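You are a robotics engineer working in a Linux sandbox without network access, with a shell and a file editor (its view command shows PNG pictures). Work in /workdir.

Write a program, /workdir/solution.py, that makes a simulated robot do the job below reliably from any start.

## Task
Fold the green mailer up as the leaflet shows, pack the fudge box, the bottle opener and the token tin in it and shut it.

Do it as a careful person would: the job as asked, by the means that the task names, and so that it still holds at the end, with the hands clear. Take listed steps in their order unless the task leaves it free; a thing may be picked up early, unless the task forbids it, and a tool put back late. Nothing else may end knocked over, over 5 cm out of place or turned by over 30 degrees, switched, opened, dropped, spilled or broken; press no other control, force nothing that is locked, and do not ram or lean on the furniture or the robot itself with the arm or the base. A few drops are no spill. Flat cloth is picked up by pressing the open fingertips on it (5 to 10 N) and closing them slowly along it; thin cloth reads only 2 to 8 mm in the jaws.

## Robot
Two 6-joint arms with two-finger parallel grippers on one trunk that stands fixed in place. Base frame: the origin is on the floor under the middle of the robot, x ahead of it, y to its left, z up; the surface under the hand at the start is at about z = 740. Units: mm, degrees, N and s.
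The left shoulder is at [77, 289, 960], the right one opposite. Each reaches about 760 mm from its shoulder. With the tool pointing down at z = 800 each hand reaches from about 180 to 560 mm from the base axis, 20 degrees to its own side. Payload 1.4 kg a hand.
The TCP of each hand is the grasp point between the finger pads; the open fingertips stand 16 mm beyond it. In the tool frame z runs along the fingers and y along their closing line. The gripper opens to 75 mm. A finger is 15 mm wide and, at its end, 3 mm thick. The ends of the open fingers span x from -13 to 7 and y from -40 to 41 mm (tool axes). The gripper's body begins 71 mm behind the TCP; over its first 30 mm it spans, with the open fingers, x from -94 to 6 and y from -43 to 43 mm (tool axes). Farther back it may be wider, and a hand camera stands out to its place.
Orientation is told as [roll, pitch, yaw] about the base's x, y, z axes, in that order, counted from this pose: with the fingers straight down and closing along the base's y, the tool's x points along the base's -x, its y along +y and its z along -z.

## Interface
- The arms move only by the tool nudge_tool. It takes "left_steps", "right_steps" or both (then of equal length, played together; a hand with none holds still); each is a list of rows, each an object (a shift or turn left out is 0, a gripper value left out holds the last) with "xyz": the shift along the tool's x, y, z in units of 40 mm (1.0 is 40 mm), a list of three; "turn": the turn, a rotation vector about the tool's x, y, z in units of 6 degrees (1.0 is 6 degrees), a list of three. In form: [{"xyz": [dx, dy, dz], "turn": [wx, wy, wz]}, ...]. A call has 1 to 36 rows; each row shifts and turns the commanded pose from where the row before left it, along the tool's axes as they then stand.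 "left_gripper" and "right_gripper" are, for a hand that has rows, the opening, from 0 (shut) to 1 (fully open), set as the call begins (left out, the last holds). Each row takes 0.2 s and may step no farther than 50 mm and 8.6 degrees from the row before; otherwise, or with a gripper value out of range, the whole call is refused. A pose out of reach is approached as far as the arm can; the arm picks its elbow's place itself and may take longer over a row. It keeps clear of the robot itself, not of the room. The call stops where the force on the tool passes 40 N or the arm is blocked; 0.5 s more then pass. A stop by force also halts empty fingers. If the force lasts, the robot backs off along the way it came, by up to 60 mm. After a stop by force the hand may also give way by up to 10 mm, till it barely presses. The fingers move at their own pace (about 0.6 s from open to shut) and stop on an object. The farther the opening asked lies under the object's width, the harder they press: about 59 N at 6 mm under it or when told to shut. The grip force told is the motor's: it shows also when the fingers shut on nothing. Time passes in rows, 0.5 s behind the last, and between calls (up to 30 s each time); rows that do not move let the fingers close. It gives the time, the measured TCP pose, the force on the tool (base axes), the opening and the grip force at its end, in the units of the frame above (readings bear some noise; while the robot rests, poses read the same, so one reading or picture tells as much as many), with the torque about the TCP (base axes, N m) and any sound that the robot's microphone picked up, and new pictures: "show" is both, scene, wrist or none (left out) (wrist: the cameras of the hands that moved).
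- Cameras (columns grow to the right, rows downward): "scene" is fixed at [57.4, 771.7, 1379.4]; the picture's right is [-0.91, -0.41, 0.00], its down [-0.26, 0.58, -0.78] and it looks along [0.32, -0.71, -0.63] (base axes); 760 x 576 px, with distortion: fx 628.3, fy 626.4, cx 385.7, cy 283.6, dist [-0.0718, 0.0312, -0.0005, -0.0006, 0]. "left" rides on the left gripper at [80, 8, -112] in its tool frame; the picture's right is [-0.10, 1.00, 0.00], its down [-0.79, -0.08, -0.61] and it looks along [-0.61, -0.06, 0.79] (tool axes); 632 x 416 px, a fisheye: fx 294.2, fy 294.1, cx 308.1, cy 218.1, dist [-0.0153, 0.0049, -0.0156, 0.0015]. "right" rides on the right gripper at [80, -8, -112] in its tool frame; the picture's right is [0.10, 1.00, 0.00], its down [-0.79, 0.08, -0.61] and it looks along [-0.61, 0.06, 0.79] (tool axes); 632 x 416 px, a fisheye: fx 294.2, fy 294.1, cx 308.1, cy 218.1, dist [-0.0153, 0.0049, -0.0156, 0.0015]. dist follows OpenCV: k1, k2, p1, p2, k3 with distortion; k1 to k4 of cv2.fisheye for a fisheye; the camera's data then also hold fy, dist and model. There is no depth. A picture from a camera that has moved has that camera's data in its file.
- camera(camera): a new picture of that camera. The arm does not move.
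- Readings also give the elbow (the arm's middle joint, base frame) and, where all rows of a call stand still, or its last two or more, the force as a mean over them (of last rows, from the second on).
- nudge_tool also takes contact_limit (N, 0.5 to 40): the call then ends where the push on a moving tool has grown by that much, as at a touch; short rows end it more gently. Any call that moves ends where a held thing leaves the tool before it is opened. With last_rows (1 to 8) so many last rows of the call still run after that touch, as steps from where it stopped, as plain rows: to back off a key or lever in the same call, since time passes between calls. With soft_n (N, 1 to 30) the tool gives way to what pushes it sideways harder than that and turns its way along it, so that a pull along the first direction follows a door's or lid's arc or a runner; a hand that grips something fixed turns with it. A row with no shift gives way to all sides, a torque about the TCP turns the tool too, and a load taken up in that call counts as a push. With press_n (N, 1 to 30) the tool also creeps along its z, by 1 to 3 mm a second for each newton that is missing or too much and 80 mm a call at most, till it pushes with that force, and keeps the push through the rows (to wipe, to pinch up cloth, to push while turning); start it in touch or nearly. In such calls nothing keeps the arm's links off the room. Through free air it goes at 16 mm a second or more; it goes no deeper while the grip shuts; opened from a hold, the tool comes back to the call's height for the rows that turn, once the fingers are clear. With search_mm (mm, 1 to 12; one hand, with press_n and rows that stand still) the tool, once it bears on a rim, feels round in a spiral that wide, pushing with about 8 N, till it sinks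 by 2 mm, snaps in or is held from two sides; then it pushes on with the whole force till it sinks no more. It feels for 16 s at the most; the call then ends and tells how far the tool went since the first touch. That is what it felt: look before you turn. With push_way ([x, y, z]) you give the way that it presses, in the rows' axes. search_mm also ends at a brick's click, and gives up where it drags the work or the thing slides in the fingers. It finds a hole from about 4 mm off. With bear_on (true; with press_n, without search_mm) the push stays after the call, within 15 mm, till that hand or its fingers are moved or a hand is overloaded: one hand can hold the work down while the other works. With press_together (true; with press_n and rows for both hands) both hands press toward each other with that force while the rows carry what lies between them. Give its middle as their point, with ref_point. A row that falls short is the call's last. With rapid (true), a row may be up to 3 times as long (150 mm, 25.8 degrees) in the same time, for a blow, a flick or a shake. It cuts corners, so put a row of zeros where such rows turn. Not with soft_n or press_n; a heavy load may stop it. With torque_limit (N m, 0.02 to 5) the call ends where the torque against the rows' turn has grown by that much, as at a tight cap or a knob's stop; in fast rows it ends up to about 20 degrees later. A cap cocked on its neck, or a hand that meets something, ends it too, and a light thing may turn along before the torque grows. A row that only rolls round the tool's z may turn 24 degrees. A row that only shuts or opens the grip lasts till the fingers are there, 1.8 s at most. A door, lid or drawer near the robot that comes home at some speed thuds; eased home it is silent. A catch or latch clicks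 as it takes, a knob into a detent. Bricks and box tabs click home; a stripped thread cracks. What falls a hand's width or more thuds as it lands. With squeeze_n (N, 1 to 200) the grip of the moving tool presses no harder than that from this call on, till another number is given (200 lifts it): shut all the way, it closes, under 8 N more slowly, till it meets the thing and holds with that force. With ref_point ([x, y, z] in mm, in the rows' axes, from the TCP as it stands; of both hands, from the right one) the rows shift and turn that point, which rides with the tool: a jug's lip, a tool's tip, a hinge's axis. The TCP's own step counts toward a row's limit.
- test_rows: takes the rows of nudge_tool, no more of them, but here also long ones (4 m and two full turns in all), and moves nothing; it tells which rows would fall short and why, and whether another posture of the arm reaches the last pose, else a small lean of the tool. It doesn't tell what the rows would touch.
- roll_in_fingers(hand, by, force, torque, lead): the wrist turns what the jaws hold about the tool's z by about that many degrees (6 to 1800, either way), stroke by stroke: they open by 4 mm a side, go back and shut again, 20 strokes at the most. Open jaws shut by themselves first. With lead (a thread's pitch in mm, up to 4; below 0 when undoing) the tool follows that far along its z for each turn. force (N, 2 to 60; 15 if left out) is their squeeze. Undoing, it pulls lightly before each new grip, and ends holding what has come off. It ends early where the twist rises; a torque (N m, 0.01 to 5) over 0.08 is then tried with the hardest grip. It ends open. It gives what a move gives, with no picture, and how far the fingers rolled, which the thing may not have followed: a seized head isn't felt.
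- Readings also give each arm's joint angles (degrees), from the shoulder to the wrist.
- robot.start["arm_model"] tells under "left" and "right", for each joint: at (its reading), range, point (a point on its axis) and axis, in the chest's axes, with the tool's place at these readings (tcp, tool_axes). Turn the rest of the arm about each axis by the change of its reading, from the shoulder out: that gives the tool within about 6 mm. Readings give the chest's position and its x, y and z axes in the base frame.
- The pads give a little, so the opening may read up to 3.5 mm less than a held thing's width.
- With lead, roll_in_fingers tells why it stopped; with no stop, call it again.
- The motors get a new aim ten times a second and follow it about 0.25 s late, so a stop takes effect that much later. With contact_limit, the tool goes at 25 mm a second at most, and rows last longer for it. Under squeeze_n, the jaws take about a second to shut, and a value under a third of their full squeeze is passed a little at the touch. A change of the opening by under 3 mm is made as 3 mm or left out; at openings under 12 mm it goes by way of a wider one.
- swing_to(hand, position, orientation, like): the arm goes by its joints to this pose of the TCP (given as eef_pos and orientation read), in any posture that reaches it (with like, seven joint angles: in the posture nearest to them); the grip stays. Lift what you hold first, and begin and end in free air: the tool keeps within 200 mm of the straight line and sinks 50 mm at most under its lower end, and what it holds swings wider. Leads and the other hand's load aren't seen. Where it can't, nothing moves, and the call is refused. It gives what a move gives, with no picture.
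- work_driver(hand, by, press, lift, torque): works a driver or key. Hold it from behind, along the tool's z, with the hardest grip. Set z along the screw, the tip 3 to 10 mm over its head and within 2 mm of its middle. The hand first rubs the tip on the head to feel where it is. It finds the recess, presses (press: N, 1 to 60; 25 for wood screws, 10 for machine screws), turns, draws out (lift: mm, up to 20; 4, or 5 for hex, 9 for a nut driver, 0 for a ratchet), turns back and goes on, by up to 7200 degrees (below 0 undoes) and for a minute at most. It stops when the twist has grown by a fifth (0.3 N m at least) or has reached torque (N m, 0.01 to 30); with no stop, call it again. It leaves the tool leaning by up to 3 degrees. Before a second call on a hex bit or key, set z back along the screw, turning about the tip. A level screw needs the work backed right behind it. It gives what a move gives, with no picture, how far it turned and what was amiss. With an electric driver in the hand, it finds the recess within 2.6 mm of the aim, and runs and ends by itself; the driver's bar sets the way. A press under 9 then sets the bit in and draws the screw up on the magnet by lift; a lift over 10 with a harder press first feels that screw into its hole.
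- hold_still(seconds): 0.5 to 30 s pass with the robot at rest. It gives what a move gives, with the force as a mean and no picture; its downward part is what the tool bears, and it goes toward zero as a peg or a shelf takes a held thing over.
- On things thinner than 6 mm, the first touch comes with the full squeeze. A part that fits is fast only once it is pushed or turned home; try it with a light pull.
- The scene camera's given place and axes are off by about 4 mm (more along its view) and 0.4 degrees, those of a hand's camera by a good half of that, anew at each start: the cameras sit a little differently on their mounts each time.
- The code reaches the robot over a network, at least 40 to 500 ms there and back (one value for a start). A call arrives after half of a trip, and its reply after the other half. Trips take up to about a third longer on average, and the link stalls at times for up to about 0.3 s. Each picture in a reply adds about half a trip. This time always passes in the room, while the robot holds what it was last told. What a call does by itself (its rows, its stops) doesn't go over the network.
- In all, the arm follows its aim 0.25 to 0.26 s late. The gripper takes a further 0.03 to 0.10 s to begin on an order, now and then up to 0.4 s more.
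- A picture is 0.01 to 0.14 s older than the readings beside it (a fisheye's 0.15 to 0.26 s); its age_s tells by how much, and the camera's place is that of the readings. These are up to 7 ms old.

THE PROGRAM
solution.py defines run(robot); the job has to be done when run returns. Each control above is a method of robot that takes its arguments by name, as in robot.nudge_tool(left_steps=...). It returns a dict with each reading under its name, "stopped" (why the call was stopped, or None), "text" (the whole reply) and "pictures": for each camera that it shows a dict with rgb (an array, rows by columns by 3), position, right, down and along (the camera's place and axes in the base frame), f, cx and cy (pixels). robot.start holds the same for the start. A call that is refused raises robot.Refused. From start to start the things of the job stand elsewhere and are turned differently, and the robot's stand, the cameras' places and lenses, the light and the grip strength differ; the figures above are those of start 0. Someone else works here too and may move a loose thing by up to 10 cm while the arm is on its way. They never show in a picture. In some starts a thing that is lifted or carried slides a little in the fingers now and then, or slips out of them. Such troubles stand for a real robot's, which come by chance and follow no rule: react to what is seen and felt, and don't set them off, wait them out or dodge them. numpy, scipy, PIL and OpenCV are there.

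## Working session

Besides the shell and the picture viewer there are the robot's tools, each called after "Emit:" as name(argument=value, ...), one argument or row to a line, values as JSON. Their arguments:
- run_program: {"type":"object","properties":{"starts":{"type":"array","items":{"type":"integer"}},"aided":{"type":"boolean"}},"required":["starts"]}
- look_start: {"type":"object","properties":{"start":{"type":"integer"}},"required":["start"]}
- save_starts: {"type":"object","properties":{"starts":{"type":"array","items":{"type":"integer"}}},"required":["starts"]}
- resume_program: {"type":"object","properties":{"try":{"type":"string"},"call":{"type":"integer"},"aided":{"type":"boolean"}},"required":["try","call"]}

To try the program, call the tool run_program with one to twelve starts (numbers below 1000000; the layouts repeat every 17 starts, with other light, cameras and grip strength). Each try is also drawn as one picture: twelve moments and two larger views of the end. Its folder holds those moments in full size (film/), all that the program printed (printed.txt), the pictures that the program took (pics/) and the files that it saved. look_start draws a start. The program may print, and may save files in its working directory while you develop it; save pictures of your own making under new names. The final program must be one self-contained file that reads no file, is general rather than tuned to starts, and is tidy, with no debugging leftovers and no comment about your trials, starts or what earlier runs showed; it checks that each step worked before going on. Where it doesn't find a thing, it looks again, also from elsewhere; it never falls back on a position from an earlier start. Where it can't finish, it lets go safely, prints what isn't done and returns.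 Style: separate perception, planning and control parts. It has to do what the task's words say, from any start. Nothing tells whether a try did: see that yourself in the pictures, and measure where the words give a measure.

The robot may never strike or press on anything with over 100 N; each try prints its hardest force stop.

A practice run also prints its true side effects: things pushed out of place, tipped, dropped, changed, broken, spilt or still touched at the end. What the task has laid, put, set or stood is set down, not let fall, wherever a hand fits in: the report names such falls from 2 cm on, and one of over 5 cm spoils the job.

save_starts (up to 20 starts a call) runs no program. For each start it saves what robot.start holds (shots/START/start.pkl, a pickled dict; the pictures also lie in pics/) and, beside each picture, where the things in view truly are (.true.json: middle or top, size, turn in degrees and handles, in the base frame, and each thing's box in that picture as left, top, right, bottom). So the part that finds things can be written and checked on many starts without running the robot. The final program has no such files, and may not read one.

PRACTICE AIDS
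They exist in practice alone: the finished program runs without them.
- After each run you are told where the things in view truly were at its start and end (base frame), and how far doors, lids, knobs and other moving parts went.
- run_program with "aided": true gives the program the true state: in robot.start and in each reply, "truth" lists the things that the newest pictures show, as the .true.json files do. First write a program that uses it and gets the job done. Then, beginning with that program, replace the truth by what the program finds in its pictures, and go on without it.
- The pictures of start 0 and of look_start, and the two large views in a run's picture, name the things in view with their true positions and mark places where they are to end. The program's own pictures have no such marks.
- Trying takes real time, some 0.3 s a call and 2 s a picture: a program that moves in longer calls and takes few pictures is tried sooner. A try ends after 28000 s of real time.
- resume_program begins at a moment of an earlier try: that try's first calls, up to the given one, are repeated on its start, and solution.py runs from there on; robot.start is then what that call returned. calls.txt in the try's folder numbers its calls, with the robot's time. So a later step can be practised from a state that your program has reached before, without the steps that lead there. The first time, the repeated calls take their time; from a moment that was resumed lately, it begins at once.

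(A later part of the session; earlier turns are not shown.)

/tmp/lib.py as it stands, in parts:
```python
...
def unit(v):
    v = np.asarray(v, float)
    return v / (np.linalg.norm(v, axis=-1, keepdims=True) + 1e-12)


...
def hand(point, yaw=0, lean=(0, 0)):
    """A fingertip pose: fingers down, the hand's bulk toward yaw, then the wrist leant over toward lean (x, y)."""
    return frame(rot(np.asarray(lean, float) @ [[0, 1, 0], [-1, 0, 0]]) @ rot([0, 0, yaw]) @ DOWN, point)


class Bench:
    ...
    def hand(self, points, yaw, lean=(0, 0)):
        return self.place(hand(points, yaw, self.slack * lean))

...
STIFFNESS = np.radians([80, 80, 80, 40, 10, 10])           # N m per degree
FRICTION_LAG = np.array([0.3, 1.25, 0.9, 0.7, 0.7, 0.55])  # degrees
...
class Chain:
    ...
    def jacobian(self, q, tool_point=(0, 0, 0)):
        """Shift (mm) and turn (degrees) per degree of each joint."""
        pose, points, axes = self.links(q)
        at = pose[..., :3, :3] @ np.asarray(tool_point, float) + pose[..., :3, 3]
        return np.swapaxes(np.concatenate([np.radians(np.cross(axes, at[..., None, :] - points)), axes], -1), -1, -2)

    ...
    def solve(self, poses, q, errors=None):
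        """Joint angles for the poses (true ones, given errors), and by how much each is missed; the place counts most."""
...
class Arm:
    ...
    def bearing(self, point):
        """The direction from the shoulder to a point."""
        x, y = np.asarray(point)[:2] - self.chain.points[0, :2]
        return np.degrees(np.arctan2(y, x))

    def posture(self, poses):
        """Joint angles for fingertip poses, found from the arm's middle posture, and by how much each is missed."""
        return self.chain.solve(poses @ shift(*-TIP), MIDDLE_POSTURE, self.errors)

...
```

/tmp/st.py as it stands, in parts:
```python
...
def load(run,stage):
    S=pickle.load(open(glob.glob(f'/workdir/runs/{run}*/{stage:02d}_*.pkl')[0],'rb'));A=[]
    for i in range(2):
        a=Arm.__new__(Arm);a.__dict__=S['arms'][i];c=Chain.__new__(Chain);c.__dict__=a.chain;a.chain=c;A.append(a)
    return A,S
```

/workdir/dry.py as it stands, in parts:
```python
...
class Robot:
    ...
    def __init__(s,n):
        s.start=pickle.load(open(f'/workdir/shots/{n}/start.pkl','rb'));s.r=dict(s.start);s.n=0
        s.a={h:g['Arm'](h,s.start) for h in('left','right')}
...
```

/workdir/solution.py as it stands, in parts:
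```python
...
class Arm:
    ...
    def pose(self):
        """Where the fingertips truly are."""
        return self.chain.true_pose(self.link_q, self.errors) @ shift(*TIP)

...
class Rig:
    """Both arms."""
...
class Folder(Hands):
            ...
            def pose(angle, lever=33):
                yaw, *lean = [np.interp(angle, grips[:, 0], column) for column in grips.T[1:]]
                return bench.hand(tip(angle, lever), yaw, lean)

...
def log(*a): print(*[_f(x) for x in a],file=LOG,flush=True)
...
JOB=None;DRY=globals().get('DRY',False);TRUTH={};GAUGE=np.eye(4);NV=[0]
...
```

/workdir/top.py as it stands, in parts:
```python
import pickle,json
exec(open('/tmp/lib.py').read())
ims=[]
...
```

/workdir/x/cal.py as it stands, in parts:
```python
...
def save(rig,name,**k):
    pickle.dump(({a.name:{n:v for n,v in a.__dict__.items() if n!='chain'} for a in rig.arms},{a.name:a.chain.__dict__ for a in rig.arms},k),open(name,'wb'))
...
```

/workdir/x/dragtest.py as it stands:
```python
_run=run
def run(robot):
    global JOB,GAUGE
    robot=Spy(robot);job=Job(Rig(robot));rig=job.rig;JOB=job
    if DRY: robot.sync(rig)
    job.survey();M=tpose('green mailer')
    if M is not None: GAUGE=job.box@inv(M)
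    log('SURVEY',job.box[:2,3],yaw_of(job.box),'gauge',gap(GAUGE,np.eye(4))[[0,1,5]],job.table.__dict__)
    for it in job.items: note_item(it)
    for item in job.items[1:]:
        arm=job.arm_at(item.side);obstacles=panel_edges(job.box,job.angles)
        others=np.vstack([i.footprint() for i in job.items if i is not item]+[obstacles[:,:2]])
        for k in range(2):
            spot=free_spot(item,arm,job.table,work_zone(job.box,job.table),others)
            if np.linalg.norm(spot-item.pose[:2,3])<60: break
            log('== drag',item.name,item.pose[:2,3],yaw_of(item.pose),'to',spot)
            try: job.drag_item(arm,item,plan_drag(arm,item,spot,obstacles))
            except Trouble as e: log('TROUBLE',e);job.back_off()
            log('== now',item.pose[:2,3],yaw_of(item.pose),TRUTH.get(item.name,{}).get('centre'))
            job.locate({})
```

```bash
cd /workdir; for s in 211 109 118 47; do echo "#### $s"; sed -n '/^SURVEY/,$p' runs/059_start$s/log.txt | grep -v "^fit\|SEEN\|ERR " | cut -c1-150; done
```

```text
#### 211
SURVEY [505.8, -53.0] 41.87 gauge [2.9, -3.8, -0.1] {'near': 296.0, 'far': 772.0, 'right': -656.0, 'left': 680.0}
   item err fudge box [-0.5, -0.3, -178.9] z 748.0 tilt 0
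   item err bottle opener [-1.2, -9.9, 2.1] z 748.0 tilt 0
   item err token tin [0.9, 0.8, 107.1] z 748.0 tilt 0
== drag bottle opener [705.1, -294.3] 92.0 to [422.0, -492.0]
drag 53.68 [-90, 40] 22.49 [[749.1, -260.6, 741.0], [595.0, -368.2, 741.0]]
approach bottle opener 0.69 [1.7, 9.1, 0.0, 0.0, 0.0, -2.0]
   item err bottle opener [0.5, -0.8, 0.1] z 748.0 tilt 0
117.2 on item [34.7, -43.8, 1.2] lag [-1.0, -0.2, -0.2] w 0.0 F [5, 14] M=[503.0, -48.0, 741.0, 42.0, 0]
120.6 dragged [-80.0, 103.6, 4.2] lag [6.1, 6.5, -3.3] w 0.0 F [4, 7] M=[503.0, -48.0, 741.0, 42.0, 0]
spot bottle opener 0.74 [557.4, -384.1] 106.0
   item err bottle opener [-1.6, 0.9, 0.1] z 748.0 tilt 0
== now [557.4, -384.1] 106.0 [557.0, -380.0, 748.0]
== drag bottle opener [557.4, -384.1] 106.0 to [422.0, -492.0]
drag 51.75 [-90, 10] 22.01 [[598.4, -348.9, 741.0], [451.4, -466.1, 741.0]]
approach bottle opener 0.51 [0.0, 0.0, 0.0, 0.0, 0.0, 0.0]
   item err bottle opener [-1.6, 0.9, 0.1] z 748.0 tilt 0
142.9 on item [24.1, -45.9, 1.5] lag [-1.6, -3.2, -0.5] w 0.0 F [3, 10] M=[503.0, -48.0, 741.0, 42.0, 0]
146.2 dragged [-53.1, 109.3, 3.5] lag [3.6, 15.3, -2.5] w 0.0 F [3, 9] M=[503.0, -48.0, 741.0, 42.0, 0]
spot bottle opener 0.5 [429.3, -488.7] 130.0
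spot bottle opener 0.65 [429.8, -488.2] 130.0
   item err bottle opener [-2.0, 0.5, -3.9] z 748.0 tilt 0
== now [429.8, -488.2] 130.0 [430.0, -484.0, 748.0]
#### 109
SURVEY [506.8, -52.0] 41.99 gauge [3.8, -3.9, -0.0] {'near': 296.0, 'far': 772.0, 'right': -656.0, 'left': 680.0}
   item err fudge box [-0.9, -1.3, 179.0] z 748.0 tilt 0
   item err bottle opener [-1.9, -8.1, 2.0] z 748.0 tilt 0
   item err token tin [-0.7, 0.0, 107.0] z 748.0 tilt 0
== drag bottle opener [705.8, -291.2] 92.0 to [434.0, -492.0]
drag 53.9 [-90, 40] 21.89 [[749.1, -256.2, 741.0], [597.9, -367.9, 741.0]]
approach bottle opener 0.74 [-0.2, 7.0, 0.0, 0.0, 0.0, -2.0]
   item err bottle opener [-2.2, -1.1, 0.0] z 748.0 tilt 0
113.0 on item [35.9, -43.7, 0.4] lag [-0.9, 0.4, 0.6] w 0.0 F [6, 8] M=[503.0, -48.0, 741.0, 42.0, 0]
116.2 dragged [-79.9, 101.5, 2.7] lag [3.2, 6.4, -1.7] w 0.0 F [5, 7] M=[503.0, -48.0, 741.0, 42.0, 0]
spot bottle opener 0.77 [556.7, -386.5] 114.0
   item err bottle opener [-5.0, 1.5, 0.0] z 748.0 tilt 0
== now [556.7, -386.5] 114.0 [558.0, -384.0, 748.0]
== drag bottle opener [556.7, -386.5] 114.0 to [434.0, -492.0]
drag 43.15 [-90, 10] 22.0 [[589.9, -355.4, 741.0], [447.4, -478.0, 741.0]]
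approach bottle opener 0.44 [2.6, -1.0, 0.0, 0.0, 0.0, 0.0]
   item err bottle opener [-2.3, 0.5, 0.0] z 748.0 tilt 0
137.2 on item [16.2, -43.4, 0.4] lag [-1.3, 0.4, 0.6] w 0.0 F [4, 9] M=[503.0, -48.0, 741.0, 42.0, 0]
140.5 dragged [-43.7, 126.4, 2.3] lag [4.6, 10.7, -1.3] w 0.0 F [4, 7] M=[503.0, -48.0, 741.0, 42.0, 0]
spot bottle opener 0.51 [426.9, -503.7] 152.0
spot bottle opener 0.63 [428.1, -508.0] 150.0
   item err bottle opener [-3.6, -2.0, -1.0] z 748.0 tilt 0
== now [428.1, -508.0] 150.0 [428.0, -502.0, 748.0]
#### 118
SURVEY [441.0, 10.4] -92.75 gauge [-6.7, -7.4, 1.2] {'near': 328.0, 'far': 812.0, 'right': -600.0, 'left': 712.0}
   item err fudge box [1.3, 5.4, 175.8] z 748.0 tilt 0
   item err bottle opener [1.1, -1.8, 2.8] z 748.0 tilt 0
   item err token tin [-0.8, -0.5, -63.2] z 748.0 tilt 0
== drag bottle opener [699.2, -267.9] -10.0 to [458.0, -420.0]
drag 68.3 [-90, 45] 18.13 [[756.8, -228.5, 741.0], [597.8, -328.8, 741.0]]
approach bottle opener 0.49 [-13.7, 8.5, 0.0, 0.0, 0.0, 0.0]
   item err bottle opener [-12.6, 6.7, 2.8] z 748.0 tilt 0
STOP stopped in row 5 (right hand): the force on the tool passed its limit at 40 N (the readings are from after the stop); the commanded pose is now t
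TROUBLE stopped in row 5 (right hand): the force on the tool passed its limit at 40 N (the readings are from after the stop); the commanded pose is no
== now [685.5, -259.4] -10.0 [699.0, -274.0, 748.0]
== drag bottle opener [685.5, -259.4] -10.0 to [458.0, -420.0]
drag 61.2 [-90, 40] 23.84 [[735.3, -221.1, 741.0], [581.7, -329.5, 741.0]]
approach bottle opener 0.51 [-3.4, 3.6, 0.0, 0.0, 0.0, 0.0]
   item err bottle opener [-16.1, 10.3, 2.8] z 748.0 tilt 0
STOP stopped in row 4 (right hand): the force on the tool passed its limit at 40 N (the readings are from after the stop); the commanded pose is now t
TROUBLE stopped in row 4 (right hand): the force on the tool passed its limit at 40 N (the readings are from after the stop); the commanded pose is no
== now [682.1, -255.8] -10.0 [699.0, -274.0, 748.0]
== drag token tin [584.0, -207.0] 0.0 to [470.0, -384.0]
drag 54.47 [-90, 15] 19.26 [[613.0, -158.3, 741.0], [511.2, -316.3, 741.0]]
approach token tin 0.83 [2.0, 0.0, 0.0, 0.0, 0.0, 0.0]
   item err token tin [1.2, -0.5, -63.2] z 748.0 tilt 0
153.2 on item [29.4, 46.2, 1.8] lag [-0.5, 2.5, -0.8] w 0.0 F [2, 9] M=[448.0, 8.0, 741.0, -94.0, 0]
156.5 dragged [-55.1, -103.9, 2.7] lag [-17.7, -5.5, -1.7] w 0.0 F [1, 10] M=[448.0, 8.0, 741.0, -94.0, 0]
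spot token tin 0.92 [509.0, -270.0] 0.0
   item err token tin [-3.2, 0.1, -2.2] z 748.0 tilt 0
== now [509.0, -270.0] 0.0 [513.0, -274.0, 748.0]
== drag token tin [509.0, -270.0] 0.0 to [470.0, -384.0]
drag 54.44 [-90, 5] 22.07 [[526.4, -215.5, 741.0], [478.4, -356.0, 741.0]]
approach token tin 0.48 [0.0, -2.0, 0.0, 0.0, 0.0, 0.0]
   item err token tin [-3.2, -1.9, -2.2] z 748.0 tilt 0
176.3 on item [18.2, 54.0, 2.4] lag [-0.8, 0.5, -1.4] w 0.0 F [0, 8] M=[448.0, 8.0, 741.0, -94.0, 0]
179.3 dragged [-17.9, -73.5, 2.5] lag [-12.7, -12.5, -1.5] w 0.0 F [0, 8] M=[448.0, 8.0, 741.0, -94.0, 0]
spot token tin 0.71 [454.0, -391.0] 0.0
   item err token tin [-3.8, 0.4, 6.8] z 748.0 tilt 0
== now [454.0, -391.0] 0.0 [456.0, -394.0, 748.0]
#### 47
SURVEY [352.2, 193.5] -71.44 gauge [1.1, -1.9, 0.6] {'near': 200.0, 'far': 676.0, 'right': -504.0, 'left': 720.0}
   item err fudge box [0.9, 0.9, 0.4] z 748.0 tilt 0
   item err bottle opener [-1.3, 1.1, -0.6] z 748.0 tilt 0
   item err token tin [1.0, -2.0, 67.4] z 748.0 tilt 0
== drag bottle opener [324.7, -196.6] 148.0 to [338.0, -420.0]
drag 59.23 [0, 0] 25.0 [[318.4, -138.6, 741.0], [329.6, -326.3, 741.0]]
approach bottle opener 0.75 [-0.5, -0.8, 0.0, 0.0, 0.0, 0.0]
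   item err bottle opener [-1.8, 0.3, -0.6] z 748.0 tilt 0
124.9 on item [36.8, -41.8, 1.5] lag [-0.7, -4.1, -0.5] w 0.0 F [6, 9] M=[353.0, 192.0, 741.0, -72.0, 0]
128.6 dragged [-82.7, 106.8, 1.8] lag [9.9, 0.6, -0.8] w 0.0 F [4, 6] M=[353.0, 192.0, 741.0, -72.0, 0]
spot bottle opener 0.69 [344.7, -363.5] -156.0
   item err bottle opener [0.0, 1.1, -0.6] z 748.0 tilt 0
== now [344.7, -363.5] -156.0 [340.0, -366.0, 748.0]
== drag token tin [609.0, 11.0] 0.0 to [470.0, -384.0]
drag 54.42 [-90, 35] 20.14 [[625.6, 64.9, 741.0], [563.2, -112.4, 741.0]]
approach token tin 0.93 [3.0, 2.0, 0.0, 0.0, 0.0, 0.0]
   item err token tin [4.0, -0.0, 67.4] z 748.0 tilt 0
148.5 on item [15.1, 55.5, 2.2] lag [1.5, -1.5, -1.2] w 0.0 F [3, 9] M=[353.0, 192.0, 741.0, -72.0, 0]
152.1 dragged [-35.7, -118.8, 2.8] lag [-10.1, -4.6, -1.8] w 0.0 F [3, 8] M=[353.0, 192.0, 741.0, -72.0, 0]
spot token tin 0.93 [530.0, -138.0] 0.0
   item err token tin [0.5, 0.8, 106.4] z 748.0 tilt 0
== now [530.0, -138.0] 0.0 [527.0, -142.0, 748.0]
== drag token tin [530.0, -138.0] 0.0 to [470.0, -384.0]
drag 54.49 [-90, 10] 21.54 [[541.9, -82.2, 741.0], [497.4, -264.9, 741.0]]
approach token tin 0.85 [-2.0, -2.0, 0.0, 0.0, 0.0, 0.0]
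   item err token tin [-1.5, -1.2, 106.4] z 748.0 tilt 0
174.6 on item [9.8, 56.8, 2.1] lag [2.1, -1.0, -1.1] w 0.0 F [2, 10] M=[353.0, 192.0, 741.0, -72.0, 0]
178.1 dragged [-20.7, -117.0, 2.8] lag [-11.9, -9.9, -1.8] w 0.0 F [2, 8] M=[353.0, 192.0, 741.0, -72.0, 0]
spot token tin 0.93 [463.0, -286.0] 0.0
   item err token tin [0.1, 0.4, 145.4] z 748.0 tilt 0
== now [463.0, -286.0] 0.0 [459.0, -289.0, 748.0]
```

```bash
cd /workdir && sed -n 44,66p runs/059_start118/calls.txt; ls runs/059_start118/film runs/059_start118/pics | tr '\n' ' '; grep -n "STOP\|TXT" runs/059_start118/log.txt | cut -c1-400
```

```text
44 97.7 s nudge_tool
45 100.0 s nudge_tool
46 100.1 s camera
47 100.5 s camera
48 108.2 s nudge_tool
49 108.4 s camera
50 110.6 s nudge_tool
51 111.5 s swing_to
52 112.4 s swing_to
53 114.9 s nudge_tool
54 116.6 s nudge_tool
55 121.3 s nudge_tool
56 121.5 s camera
57 121.8 s camera
58 127.0 s nudge_tool
59 127.1 s camera
60 129.2 s nudge_tool
61 130.1 s swing_to
62 131.0 s swing_to
63 133.5 s nudge_tool
64 135.2 s nudge_tool
65 139.9 s nudge_tool
66 140.1 s camera
runs/059_start118/film: 00_0s.png 01_11s.png 02_27s.png 03_48s.png 04_60s.png 05_80s.png 06_95s.png 07_108s.png 08_121s.png 09_148s.png 10_169s.png 11_187s.png  runs/059_start118/pics: 000_left.json 000_left.png 000_right.json 000_right.png 000_scene.json 000_scene.png 002_left.json 002_left.png 003_right.json 003_right.png 006_left.json 006_left.png 007_right.json 007_right.png 011_left.json 011_left.png 013_left.json 013_left.png 016_left.json 016_left.png 018_left.json 018_left.png 021_left.json 021_left.png 024_left.json 024_left.png 028_left.json 028_left.png 031_left.json 031_left.png 036_right.json 036_right.png 039_right.json 039_right.png 041_right.json 041_right.png 044_right.json 044_right.png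 046_right.json 046_right.png 049_right.json 049_right.png 053_right.json 053_right.png 056_right.json 056_right.png 060_left.json 060_left.png 061_right.json 061_right.png 064_right.json 064_right.png 073_left.json 073_left.png 074_right.json 074_right.png 076_right.json 076_right.png 085_left.json 085_left.png 086_right.json 086_right.png 088_right.json 088_right.png 099_right.json 099_right.png 101_left.json 101_left.png 102_right.json 102_right.png 105_right.json 105_right.png 115_right.json 115_right.png 117_left.json 117_left.png 118_right.json 118_right.png 57:STOP stopped in row 5 (right hand): the force on the tool passed its limit at 40 N (the readings are from after the stop); the commanded pose is now the measured one []
67:STOP stopped in row 4 (right hand): the force on the tool passed its limit at 40 N (the readings are from after the stop); the commanded pose is now the measured one []
```

View /workdir/runs/059_start118/film.png

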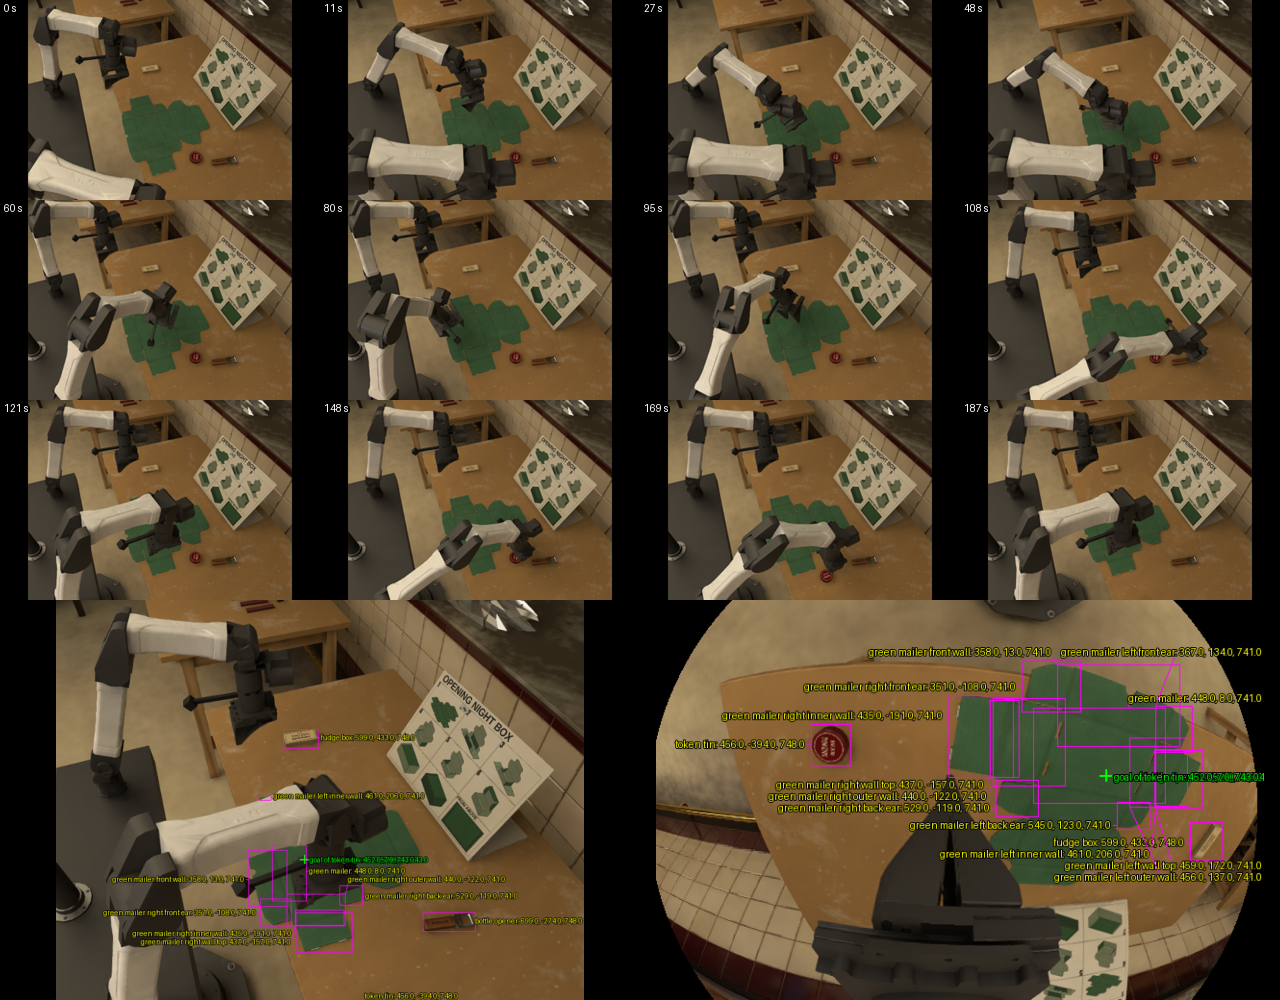

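```bash
cd /workdir && cat > /tmp/t3.py <<'E'
import pickle,numpy as np,sys,time,itertools
exec(open('/tmp/lib.py').read())
def chk(n,p,turn,lean):
    S=pickle.load(open(f'/workdir/shots/{n}/start.pkl','rb'));a=Arm('right',S)
    p=np.array(p);home=unit(a.chain.points[0,:2]-p[:2])
    P=hand([p+[0,0,40],p+[0,0,14]],a.bearing(p)+turn,lean*home);q,m=a.posture(P)
    J=a.chain.jacobian(q[1])*np.repeat([np.degrees(1e-3),1],3)[:,None]
    tau=FRICTION_LAG*STIFFNESS
    F=lambda s:np.linalg.norm(np.linalg.solve(J.T,s*tau)[:3])
    print(n,p,turn,lean,'q',np.round(q[1]),'dq',np.round(q[1]-q[0],1),'F desc %.0f worst %.0f'%(F(np.sign(q[1]-q[0])),max(F(np.array(s)) for s in itertools.product((-1,1),repeat=6))))
chk(7,[751,-252,741],-90,40)
chk(16,[743,-220,741],-90,45)
chk(16,[732,-217,741],-90,40)
for l in (45,50,55,60): chk(16,[757,-228,741],-90,l)
chk(7,[704,-279,760],0,47)
chk(7,[450,-279,760],0,0)
E
python3 /tmp/t3.py; python3 - <<'E'
from PIL import Image
a=[Image.open(f'/workdir/runs/059_start118/pics/{n}_right.png') for n in ('064','076')]
W=Image.new('RGB',(1264,416));W.paste(a[0],(0,0));W.paste(a[1],(632,0));W.save('/tmp/w.png')
E
```

```text
7 [ 751 -252  741] -90 40 q [-0. 82. 32. 25. 87. 87.] dq [-0.   2.8  0.3 -3.1 -0.  -0. ] F desc 17 worst 58
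16 [ 743 -220  741] -90 45 q [ 2. 74. 51.  9. 87. 87.] dq [ 0.   3.2 -0.4 -2.8  0.   0. ] F desc 23 worst 29
16 [ 732 -217  741] -90 40 q [ 3. 74. 47. 18. 87. 87.] dq [ 0.   2.9  0.2 -3.1  0.   0. ] F desc 10 worst 32
16 [ 757 -228  741] -90 45 q [ 2. 79. 41. 14. 87. 87.] dq [ 0.   3.2 -0.5 -2.7  0.   0. ] F desc 31 worst 39
16 [ 757 -228  741] -90 50 q [ 1. 76. 52.  1. 87. 87.] dq [ 0.   3.5 -1.  -2.6  0.   0. ] F desc 23 worst 28
16 [ 757 -228  741] -90 55 q [  1.  74.  59. -10.  86.  87.] dq [ 0.   3.8 -1.4 -2.4  0.   0. ] F desc 19 worst 24
16 [ 757 -228  741] -90 60 q [  1.  74.  64. -20.  86.  88.] dq [ 0.   4.1 -1.8 -2.2  0.   0. ] F desc 18 worst 22
7 [ 704 -279  760] 0 47 q [ 2. 63. 64.  5. 90.  0.] dq [-0.   2.7  1.  -3.7 -0.  -0. ] F desc 8 worst 22
7 [ 450 -279  760] 0 0 q [ 3. 46. 85. 49. 90.  0.] dq [ 0.   2.5  2.  -4.5  0.   0. ] F desc 7 worst 16
```

View /tmp/w.png

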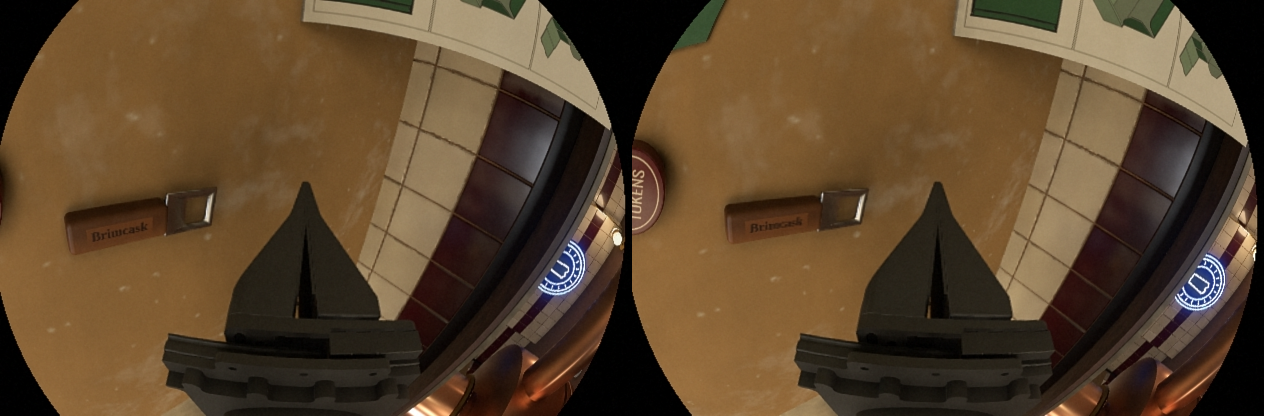

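```bash
cd /workdir && cat > x/forcelog.py <<'E'
_take2=Rig.take
def _t2(self,reply):
    _take2(self,reply)
    if JOB and JOB.table:
        a=self.right;log('      call',round(reply['t'],1),'tip',a.pose[:3,3],'F',a.force,'T',reply.get('right_ft_torque'),'q',np.round(a.q),'lag',a.aim_q-a.q,reply['stopped'] and 'STOPPED')
Rig.take=_t2
E
./mk -16 0 99 free nodry; sed 's/for item in job.items\[1:\]/for item in job.items[1:2]/' x/dragtest.py >> solution.py; cat x/forcelog.py >> solution.py
```

```text
(no output)
```

Emit:
run_program(
  starts=[118,135,126],
  aided=true,
)

```text
start 118: the program ran to its end; ended at 149 s after 74 calls; force stops 1, the hardest at 40 N; side effects: none; picture: runs/060_start118/film.png
truly, at the start (base frame, mm): green mailer middle [448.0, 8.0, 741.0], turned -94.0 degrees; fudge box middle [599.0, 433.0, 748.0], turned 173.0 degrees; green mailer inside top [452.0, 7.0, 743.0], turned -94.0 degrees; bottle opener middle [699.0, -274.0, 748.0], turned -14.0 degrees; token tin middle [587.0, -212.0, 748.0], turned 62.0 degrees; green mailer left front ear middle [367.0, 134.0, 741.0], turned to -0.0 degrees (shut 90.0, open 0.0); green mailer front wall middle [358.0, 13.0, 741.0], turned to -0.0 degrees (shut 90.0, open 0.0); green mailer left outer wall middle [456.0, 137.0, 741.0], turned to -0.0 degrees (shut 90.0, open 0.0); green mailer left wall top middle [459.0, 172.0, 741.0], turned to 0.0 degrees (shut 90.0, open 0.0); green mailer left inner wall middle [461.0, 206.0, 741.0], turned to 0.0 degrees (shut 90.0, open 0.0); green mailer left back ear middle [545.0, 123.0, 741.0], turned to 0.0 degrees (shut 90.0, open 0.0); green mailer right front ear middle [351.0, -108.0, 741.0], turned to -0.0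 degrees (shut 90.0, open 0.0); green mailer back wall middle [538.0, 2.0, 741.0], turned to -0.0 degrees (shut 90.0, open 0.0); green mailer right outer wall middle [440.0, -122.0, 741.0], turned to -0.0 degrees (shut 90.0, open 0.0); green mailer right inner wall middle [435.0, -191.0, 741.0], turned to 0.0 degrees (shut 90.0, open 0.0); green mailer left lid wing middle [635.0, 106.0, 741.0], turned to 0.0 degrees (shut 90.0, open 0.0)
truly, at the end (base frame, mm): green mailer middle [448.0, 8.0, 741.0], turned -94.0 degrees; fudge box middle [599.0, 433.0, 748.0], turned 173.0 degrees; green mailer inside top [452.0, 7.0, 743.0], turned -94.0 degrees; bottle opener middle [577.0, -374.0, 748.0], turned -8.0 degrees; token tin middle [587.0, -212.0, 748.0], turned 62.0 degrees; green mailer right inner wall middle [435.0, -191.0, 741.0], turned to 0.0 degrees (shut 90.0, open 0.0); green mailer left inner wall middle [461.0, 206.0, 741.0], turned to 0.0 degrees (shut 90.0, open 0.0); green mailer right wall top middle [437.0, -157.0, 741.0], turned to 0.0 degrees (shut 90.0, open 0.0); green mailer left front ear middle [367.0, 134.0, 741.0], turned to -0.0 degrees (shut 90.0, open 0.0); green mailer left wall top middle [459.0, 172.0, 741.0], turned to 0.0 degrees (shut 90.0, open 0.0); green mailer left outer wall middle [456.0, 137.0, 741.0], turned to -0.0 degrees (shut 90.0, open 0.0); green mailer right front ear middle [351.0, -108.0, 741.0], turned to -0.0 degrees (shut 90.0, open 0.0); green mailer right outer wall middle [440.0, -122.0, 741.0], turned to -0.0 degrees (shut 90.0, open 0.0); green mailer right back ear middle [529.0, -119.0, 741.0], turned to 0.0 degrees (shut 90.0, open 0.0); green mailer left back ear middle [545.0, 123.0, 741.0], turned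 to 0.0 degrees (shut 90.0, open 0.0); green mailer front wall middle [358.0, 13.0, 741.0], turned to -0.0 degrees (shut 90.0, open 0.0)
truly, parts that move: green mailer left front ear turns from 90 (shut) to 0 (open) degrees: -0 at the start, -0 to -0 on the way, -0 at the end; green mailer front wall turns from 90 (shut) to 0 (open) degrees: -0 at the start, -0 to -0 on the way, -0 at the end; green mailer left outer wall turns from 90 (shut) to 0 (open) degrees: -0 at the start, -0 to -0 on the way, -0 at the end; green mailer left wall top turns from 90 (shut) to 0 (open) degrees: 0 at the start, 0 to 0 on the way, 0 at the end; green mailer left inner wall turns from 90 (shut) to 0 (open) degrees: 0 at the start, 0 to 0 on the way, 0 at the end; green mailer left back ear turns from 90 (shut) to 0 (open) degrees: 0 at the start, 0 to 0 on the way, 0 at the end; green mailer right front ear turns from 90 (shut) to 0 (open) degrees: -0 at the start, -0 to -0 on the way, -0 at the end; green mailer back wall turns from 90 (shut) to 0 (open) degrees: -0 at the start, -0 to -0 on the way, -0 at the end

start 135: the program ran to its end; ended at 153 s after 75 calls; force stops 0; side effects: none; picture: runs/060_start135/film.png
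truly, at the start (base frame, mm): green mailer middle [448.0, 8.0, 741.0], turned -94.0 degrees; fudge box middle [599.0, 433.0, 748.0], turned 173.0 degrees; green mailer inside top [452.0, 7.0, 743.0], turned -94.0 degrees; bottle opener middle [699.0, -274.0, 748.0], turned -14.0 degrees; token tin middle [587.0, -212.0, 748.0], turned 62.0 degrees; green mailer left front ear middle [367.0, 134.0, 741.0], turned to -0.0 degrees (shut 90.0, open 0.0); green mailer front wall middle [358.0, 13.0, 741.0], turned to -0.0 degrees (shut 90.0, open 0.0); green mailer left outer wall middle [456.0, 137.0, 741.0], turned to -0.0 degrees (shut 90.0, open 0.0); green mailer left wall top middle [459.0, 172.0, 741.0], turned to 0.0 degrees (shut 90.0, open 0.0); green mailer left inner wall middle [461.0, 206.0, 741.0], turned to 0.0 degrees (shut 90.0, open 0.0); green mailer left back ear middle [545.0, 123.0, 741.0], turned to 0.0 degrees (shut 90.0, open 0.0); green mailer right front ear middle [351.0, -108.0, 741.0], turned to -0.0 degrees (shut 90.0, open 0.0); green mailer back wall middle [538.0, 2.0, 741.0], turned to -0.0 degrees (shut 90.0, open 0.0); green mailer right outer wall middle [440.0, -122.0, 741.0], turned to -0.0 degrees (shut 90.0, open 0.0); green mailer right wall top middle [437.0, -157.0, 741.0], turned to 0.0 degrees (shut 90.0, open 0.0); green mailer left lid wing middle [635.0, 106.0, 741.0], turned to 0.0 degrees (shut 90.0, open 0.0)
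truly, at the end (base frame, mm): green mailer middle [448.0, 8.0, 741.0], turned -94.0 degrees; fudge box middle [599.0, 433.0, 748.0], turned 173.0 degrees; green mailer inside top [452.0, 7.0, 743.0], turned -94.0 degrees; bottle opener middle [514.0, -349.0, 748.0], turned -100.0 degrees; token tin middle [587.0, -212.0, 748.0], turned 62.0 degrees; green mailer right inner wall middle [435.0, -191.0, 741.0], turned to 0.0 degrees (shut 90.0, open 0.0); green mailer left inner wall middle [461.0, 206.0, 741.0], turned to 0.0 degrees (shut 90.0, open 0.0); green mailer left front ear middle [367.0, 134.0, 741.0], turned to -0.0 degrees (shut 90.0, open 0.0); green mailer left wall top middle [459.0, 172.0, 741.0], turned to 0.0 degrees (shut 90.0, open 0.0); green mailer right wall top middle [437.0, -157.0, 741.0], turned to 0.0 degrees (shut 90.0, open 0.0); green mailer left outer wall middle [456.0, 137.0, 741.0], turned to -0.0 degrees (shut 90.0, open 0.0); green mailer right front ear middle [351.0, -108.0, 741.0], turned to -0.0 degrees (shut 90.0, open 0.0); green mailer right outer wall middle [440.0, -122.0, 741.0], turned to -0.0 degrees (shut 90.0, open 0.0); green mailer right back ear middle [529.0, -119.0, 741.0], turned to 0.0 degrees (shut 90.0, open 0.0); green mailer left back ear middle [545.0, 123.0, 741.0], turned to 0.0 degrees (shut 90.0, open 0.0); green mailer front wall middle [358.0, 13.0, 741.0], turned to -0.0 degrees (shut 90.0, open 0.0)
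truly, parts that move: green mailer left front ear turns from 90 (shut) to 0 (open) degrees: -0 at the start, -0 to -0 on the way, -0 at the end; green mailer front wall turns from 90 (shut) to 0 (open) degrees: -0 at the start, -0 to -0 on the way, -0 at the end; green mailer left outer wall turns from 90 (shut) to 0 (open) degrees: -0 at the start, -0 to -0 on the way, -0 at the end; green mailer left wall top turns from 90 (shut) to 0 (open) degrees: 0 at the start, 0 to 0 on the way, 0 at the end; green mailer left inner wall turns from 90 (shut) to 0 (open) degrees: 0 at the start, 0 to 0 on the way, 0 at the end; green mailer left back ear turns from 90 (shut) to 0 (open) degrees: 0 at the start, 0 to 0 on the way, 0 at the end; green mailer right front ear turns from 90 (shut) to 0 (open) degrees: -0 at the start, -0 to -0 on the way, -0 at the end; green mailer back wall turns from 90 (shut) to 0 (open) degrees: -0 at the start, -0 to -0 on the way, -0 at the end

start 126: the program ran to its end; ended at 150 s after 77 calls; force stops 0; side effects: none; picture: runs/060_start126/film.png
truly, at the start (base frame, mm): green mailer middle [503.0, -48.0, 741.0], turned 42.0 degrees; fudge box middle [526.0, 233.0, 748.0], turned -97.0 degrees; green mailer inside top [501.0, -45.0, 743.0], turned 42.0 degrees; bottle opener middle [704.0, -279.0, 748.0], turned 90.0 degrees; token tin middle [425.0, -353.0, 748.0], turned -107.0 degrees; green mailer left inner wall middle [356.0, -182.0, 741.0], turned to 0.0 degrees (shut 90.0, open 0.0); green mailer left wall top middle [381.0, -159.0, 741.0], turned to 0.0 degrees (shut 90.0, open 0.0); green mailer left outer wall middle [407.0, -136.0, 741.0], turned to -0.0 degrees (shut 90.0, open 0.0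); green mailer left front ear middle [473.0, -196.0, 741.0], turned to -0.0 degrees (shut 90.0, open 0.0); green mailer left lid wing middle [300.0, 11.0, 741.0], turned to 0.0 degrees (shut 90.0, open 0.0); green mailer left back ear middle [354.0, -64.0, 741.0], turned to 0.0 degrees (shut 90.0, open 0.0); green mailer tuck flap middle [325.0, 148.0, 741.0], turned to -0.0 degrees (shut 90.0, open 0.0); green mailer lid middle [383.0, 84.0, 741.0], turned to -0.0 degrees (shut 90.0, open 0.0); green mailer back wall middle [442.0, 19.0, 741.0], turned to -0.0 degrees (shut 90.0, open 0.0); green mailer front wall middle [564.0, -115.0, 741.0], turned to 0.0 degrees (shut 90.0, open 0.0); green mailer right lid wing middle [464.0, 159.0, 741.0], turned to 0.0 degrees (shut 90.0, open 0.0)
truly, at the end (base frame, mm): green mailer middle [503.0, -48.0, 741.0], turned 42.0 degrees; fudge box middle [526.0, 233.0, 748.0], turned -97.0 degrees; green mailer inside top [501.0, -45.0, 743.0], turned 42.0 degrees; bottle opener middle [440.0, -492.0, 748.0], turned 158.0 degrees; token tin middle [425.0, -353.0, 748.0], turned -107.0 degrees; green mailer left inner wall middle [356.0, -182.0, 741.0], turned to 0.0 degrees (shut 90.0, open 0.0); green mailer left wall top middle [381.0, -159.0, 741.0], turned to 0.0 degrees (shut 90.0, open 0.0); green mailer tuck flap middle [325.0, 148.0, 741.0], turned to -0.0 degrees (shut 90.0, open 0.0); green mailer left outer wall middle [407.0, -136.0, 741.0], turned to -0.0 degrees (shut 90.0, open 0.0); green mailer left front ear middle [473.0, -196.0, 741.0], turned to -0.0 degrees (shut 90.0, open 0.0); green mailer right lid wing middle [464.0, 159.0, 741.0], turned to 0.0 degrees (shut 90.0, open 0.0); green mailer lid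 middle [383.0, 84.0, 741.0], turned to -0.0 degrees (shut 90.0, open 0.0); green mailer left back ear middle [354.0, -64.0, 741.0], turned to 0.0 degrees (shut 90.0, open 0.0); green mailer right back ear middle [533.0, 99.0, 741.0], turned to 0.0 degrees (shut 90.0, open 0.0); green mailer front wall middle [564.0, -115.0, 741.0], turned to 0.0 degrees (shut 90.0, open 0.0); green mailer back wall middle [442.0, 19.0, 741.0], turned to -0.0 degrees (shut 90.0, open 0.0)
truly, parts that move: green mailer left inner wall turns from 90 (shut) to 0 (open) degrees: 0 at the start, 0 to 0 on the way, 0 at the end; green mailer left wall top turns from 90 (shut) to 0 (open) degrees: 0 at the start, 0 to 0 on the way, 0 at the end; green mailer left outer wall turns from 90 (shut) to 0 (open) degrees: -0 at the start, -0 to -0 on the way, -0 at the end; green mailer left front ear turns from 90 (shut) to 0 (open) degrees: -0 at the start, -0 to -0 on the way, -0 at the end; green mailer left lid wing turns from 90 (shut) to 0 (open) degrees: 0 at the start, 0 to 0 on the way, 0 at the end; green mailer left back ear turns from 90 (shut) to 0 (open) degrees: 0 at the start, 0 to 0 on the way, 0 at the end; green mailer tuck flap turns from 90 (shut) to 0 (open) degrees: -0 at the start, -0 to -0 on the way, -0 at the end; green mailer lid turns from 90 (shut) to 0 (open) degrees: -0 at the start, -0 to -0 on the way, -0 at the end
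```

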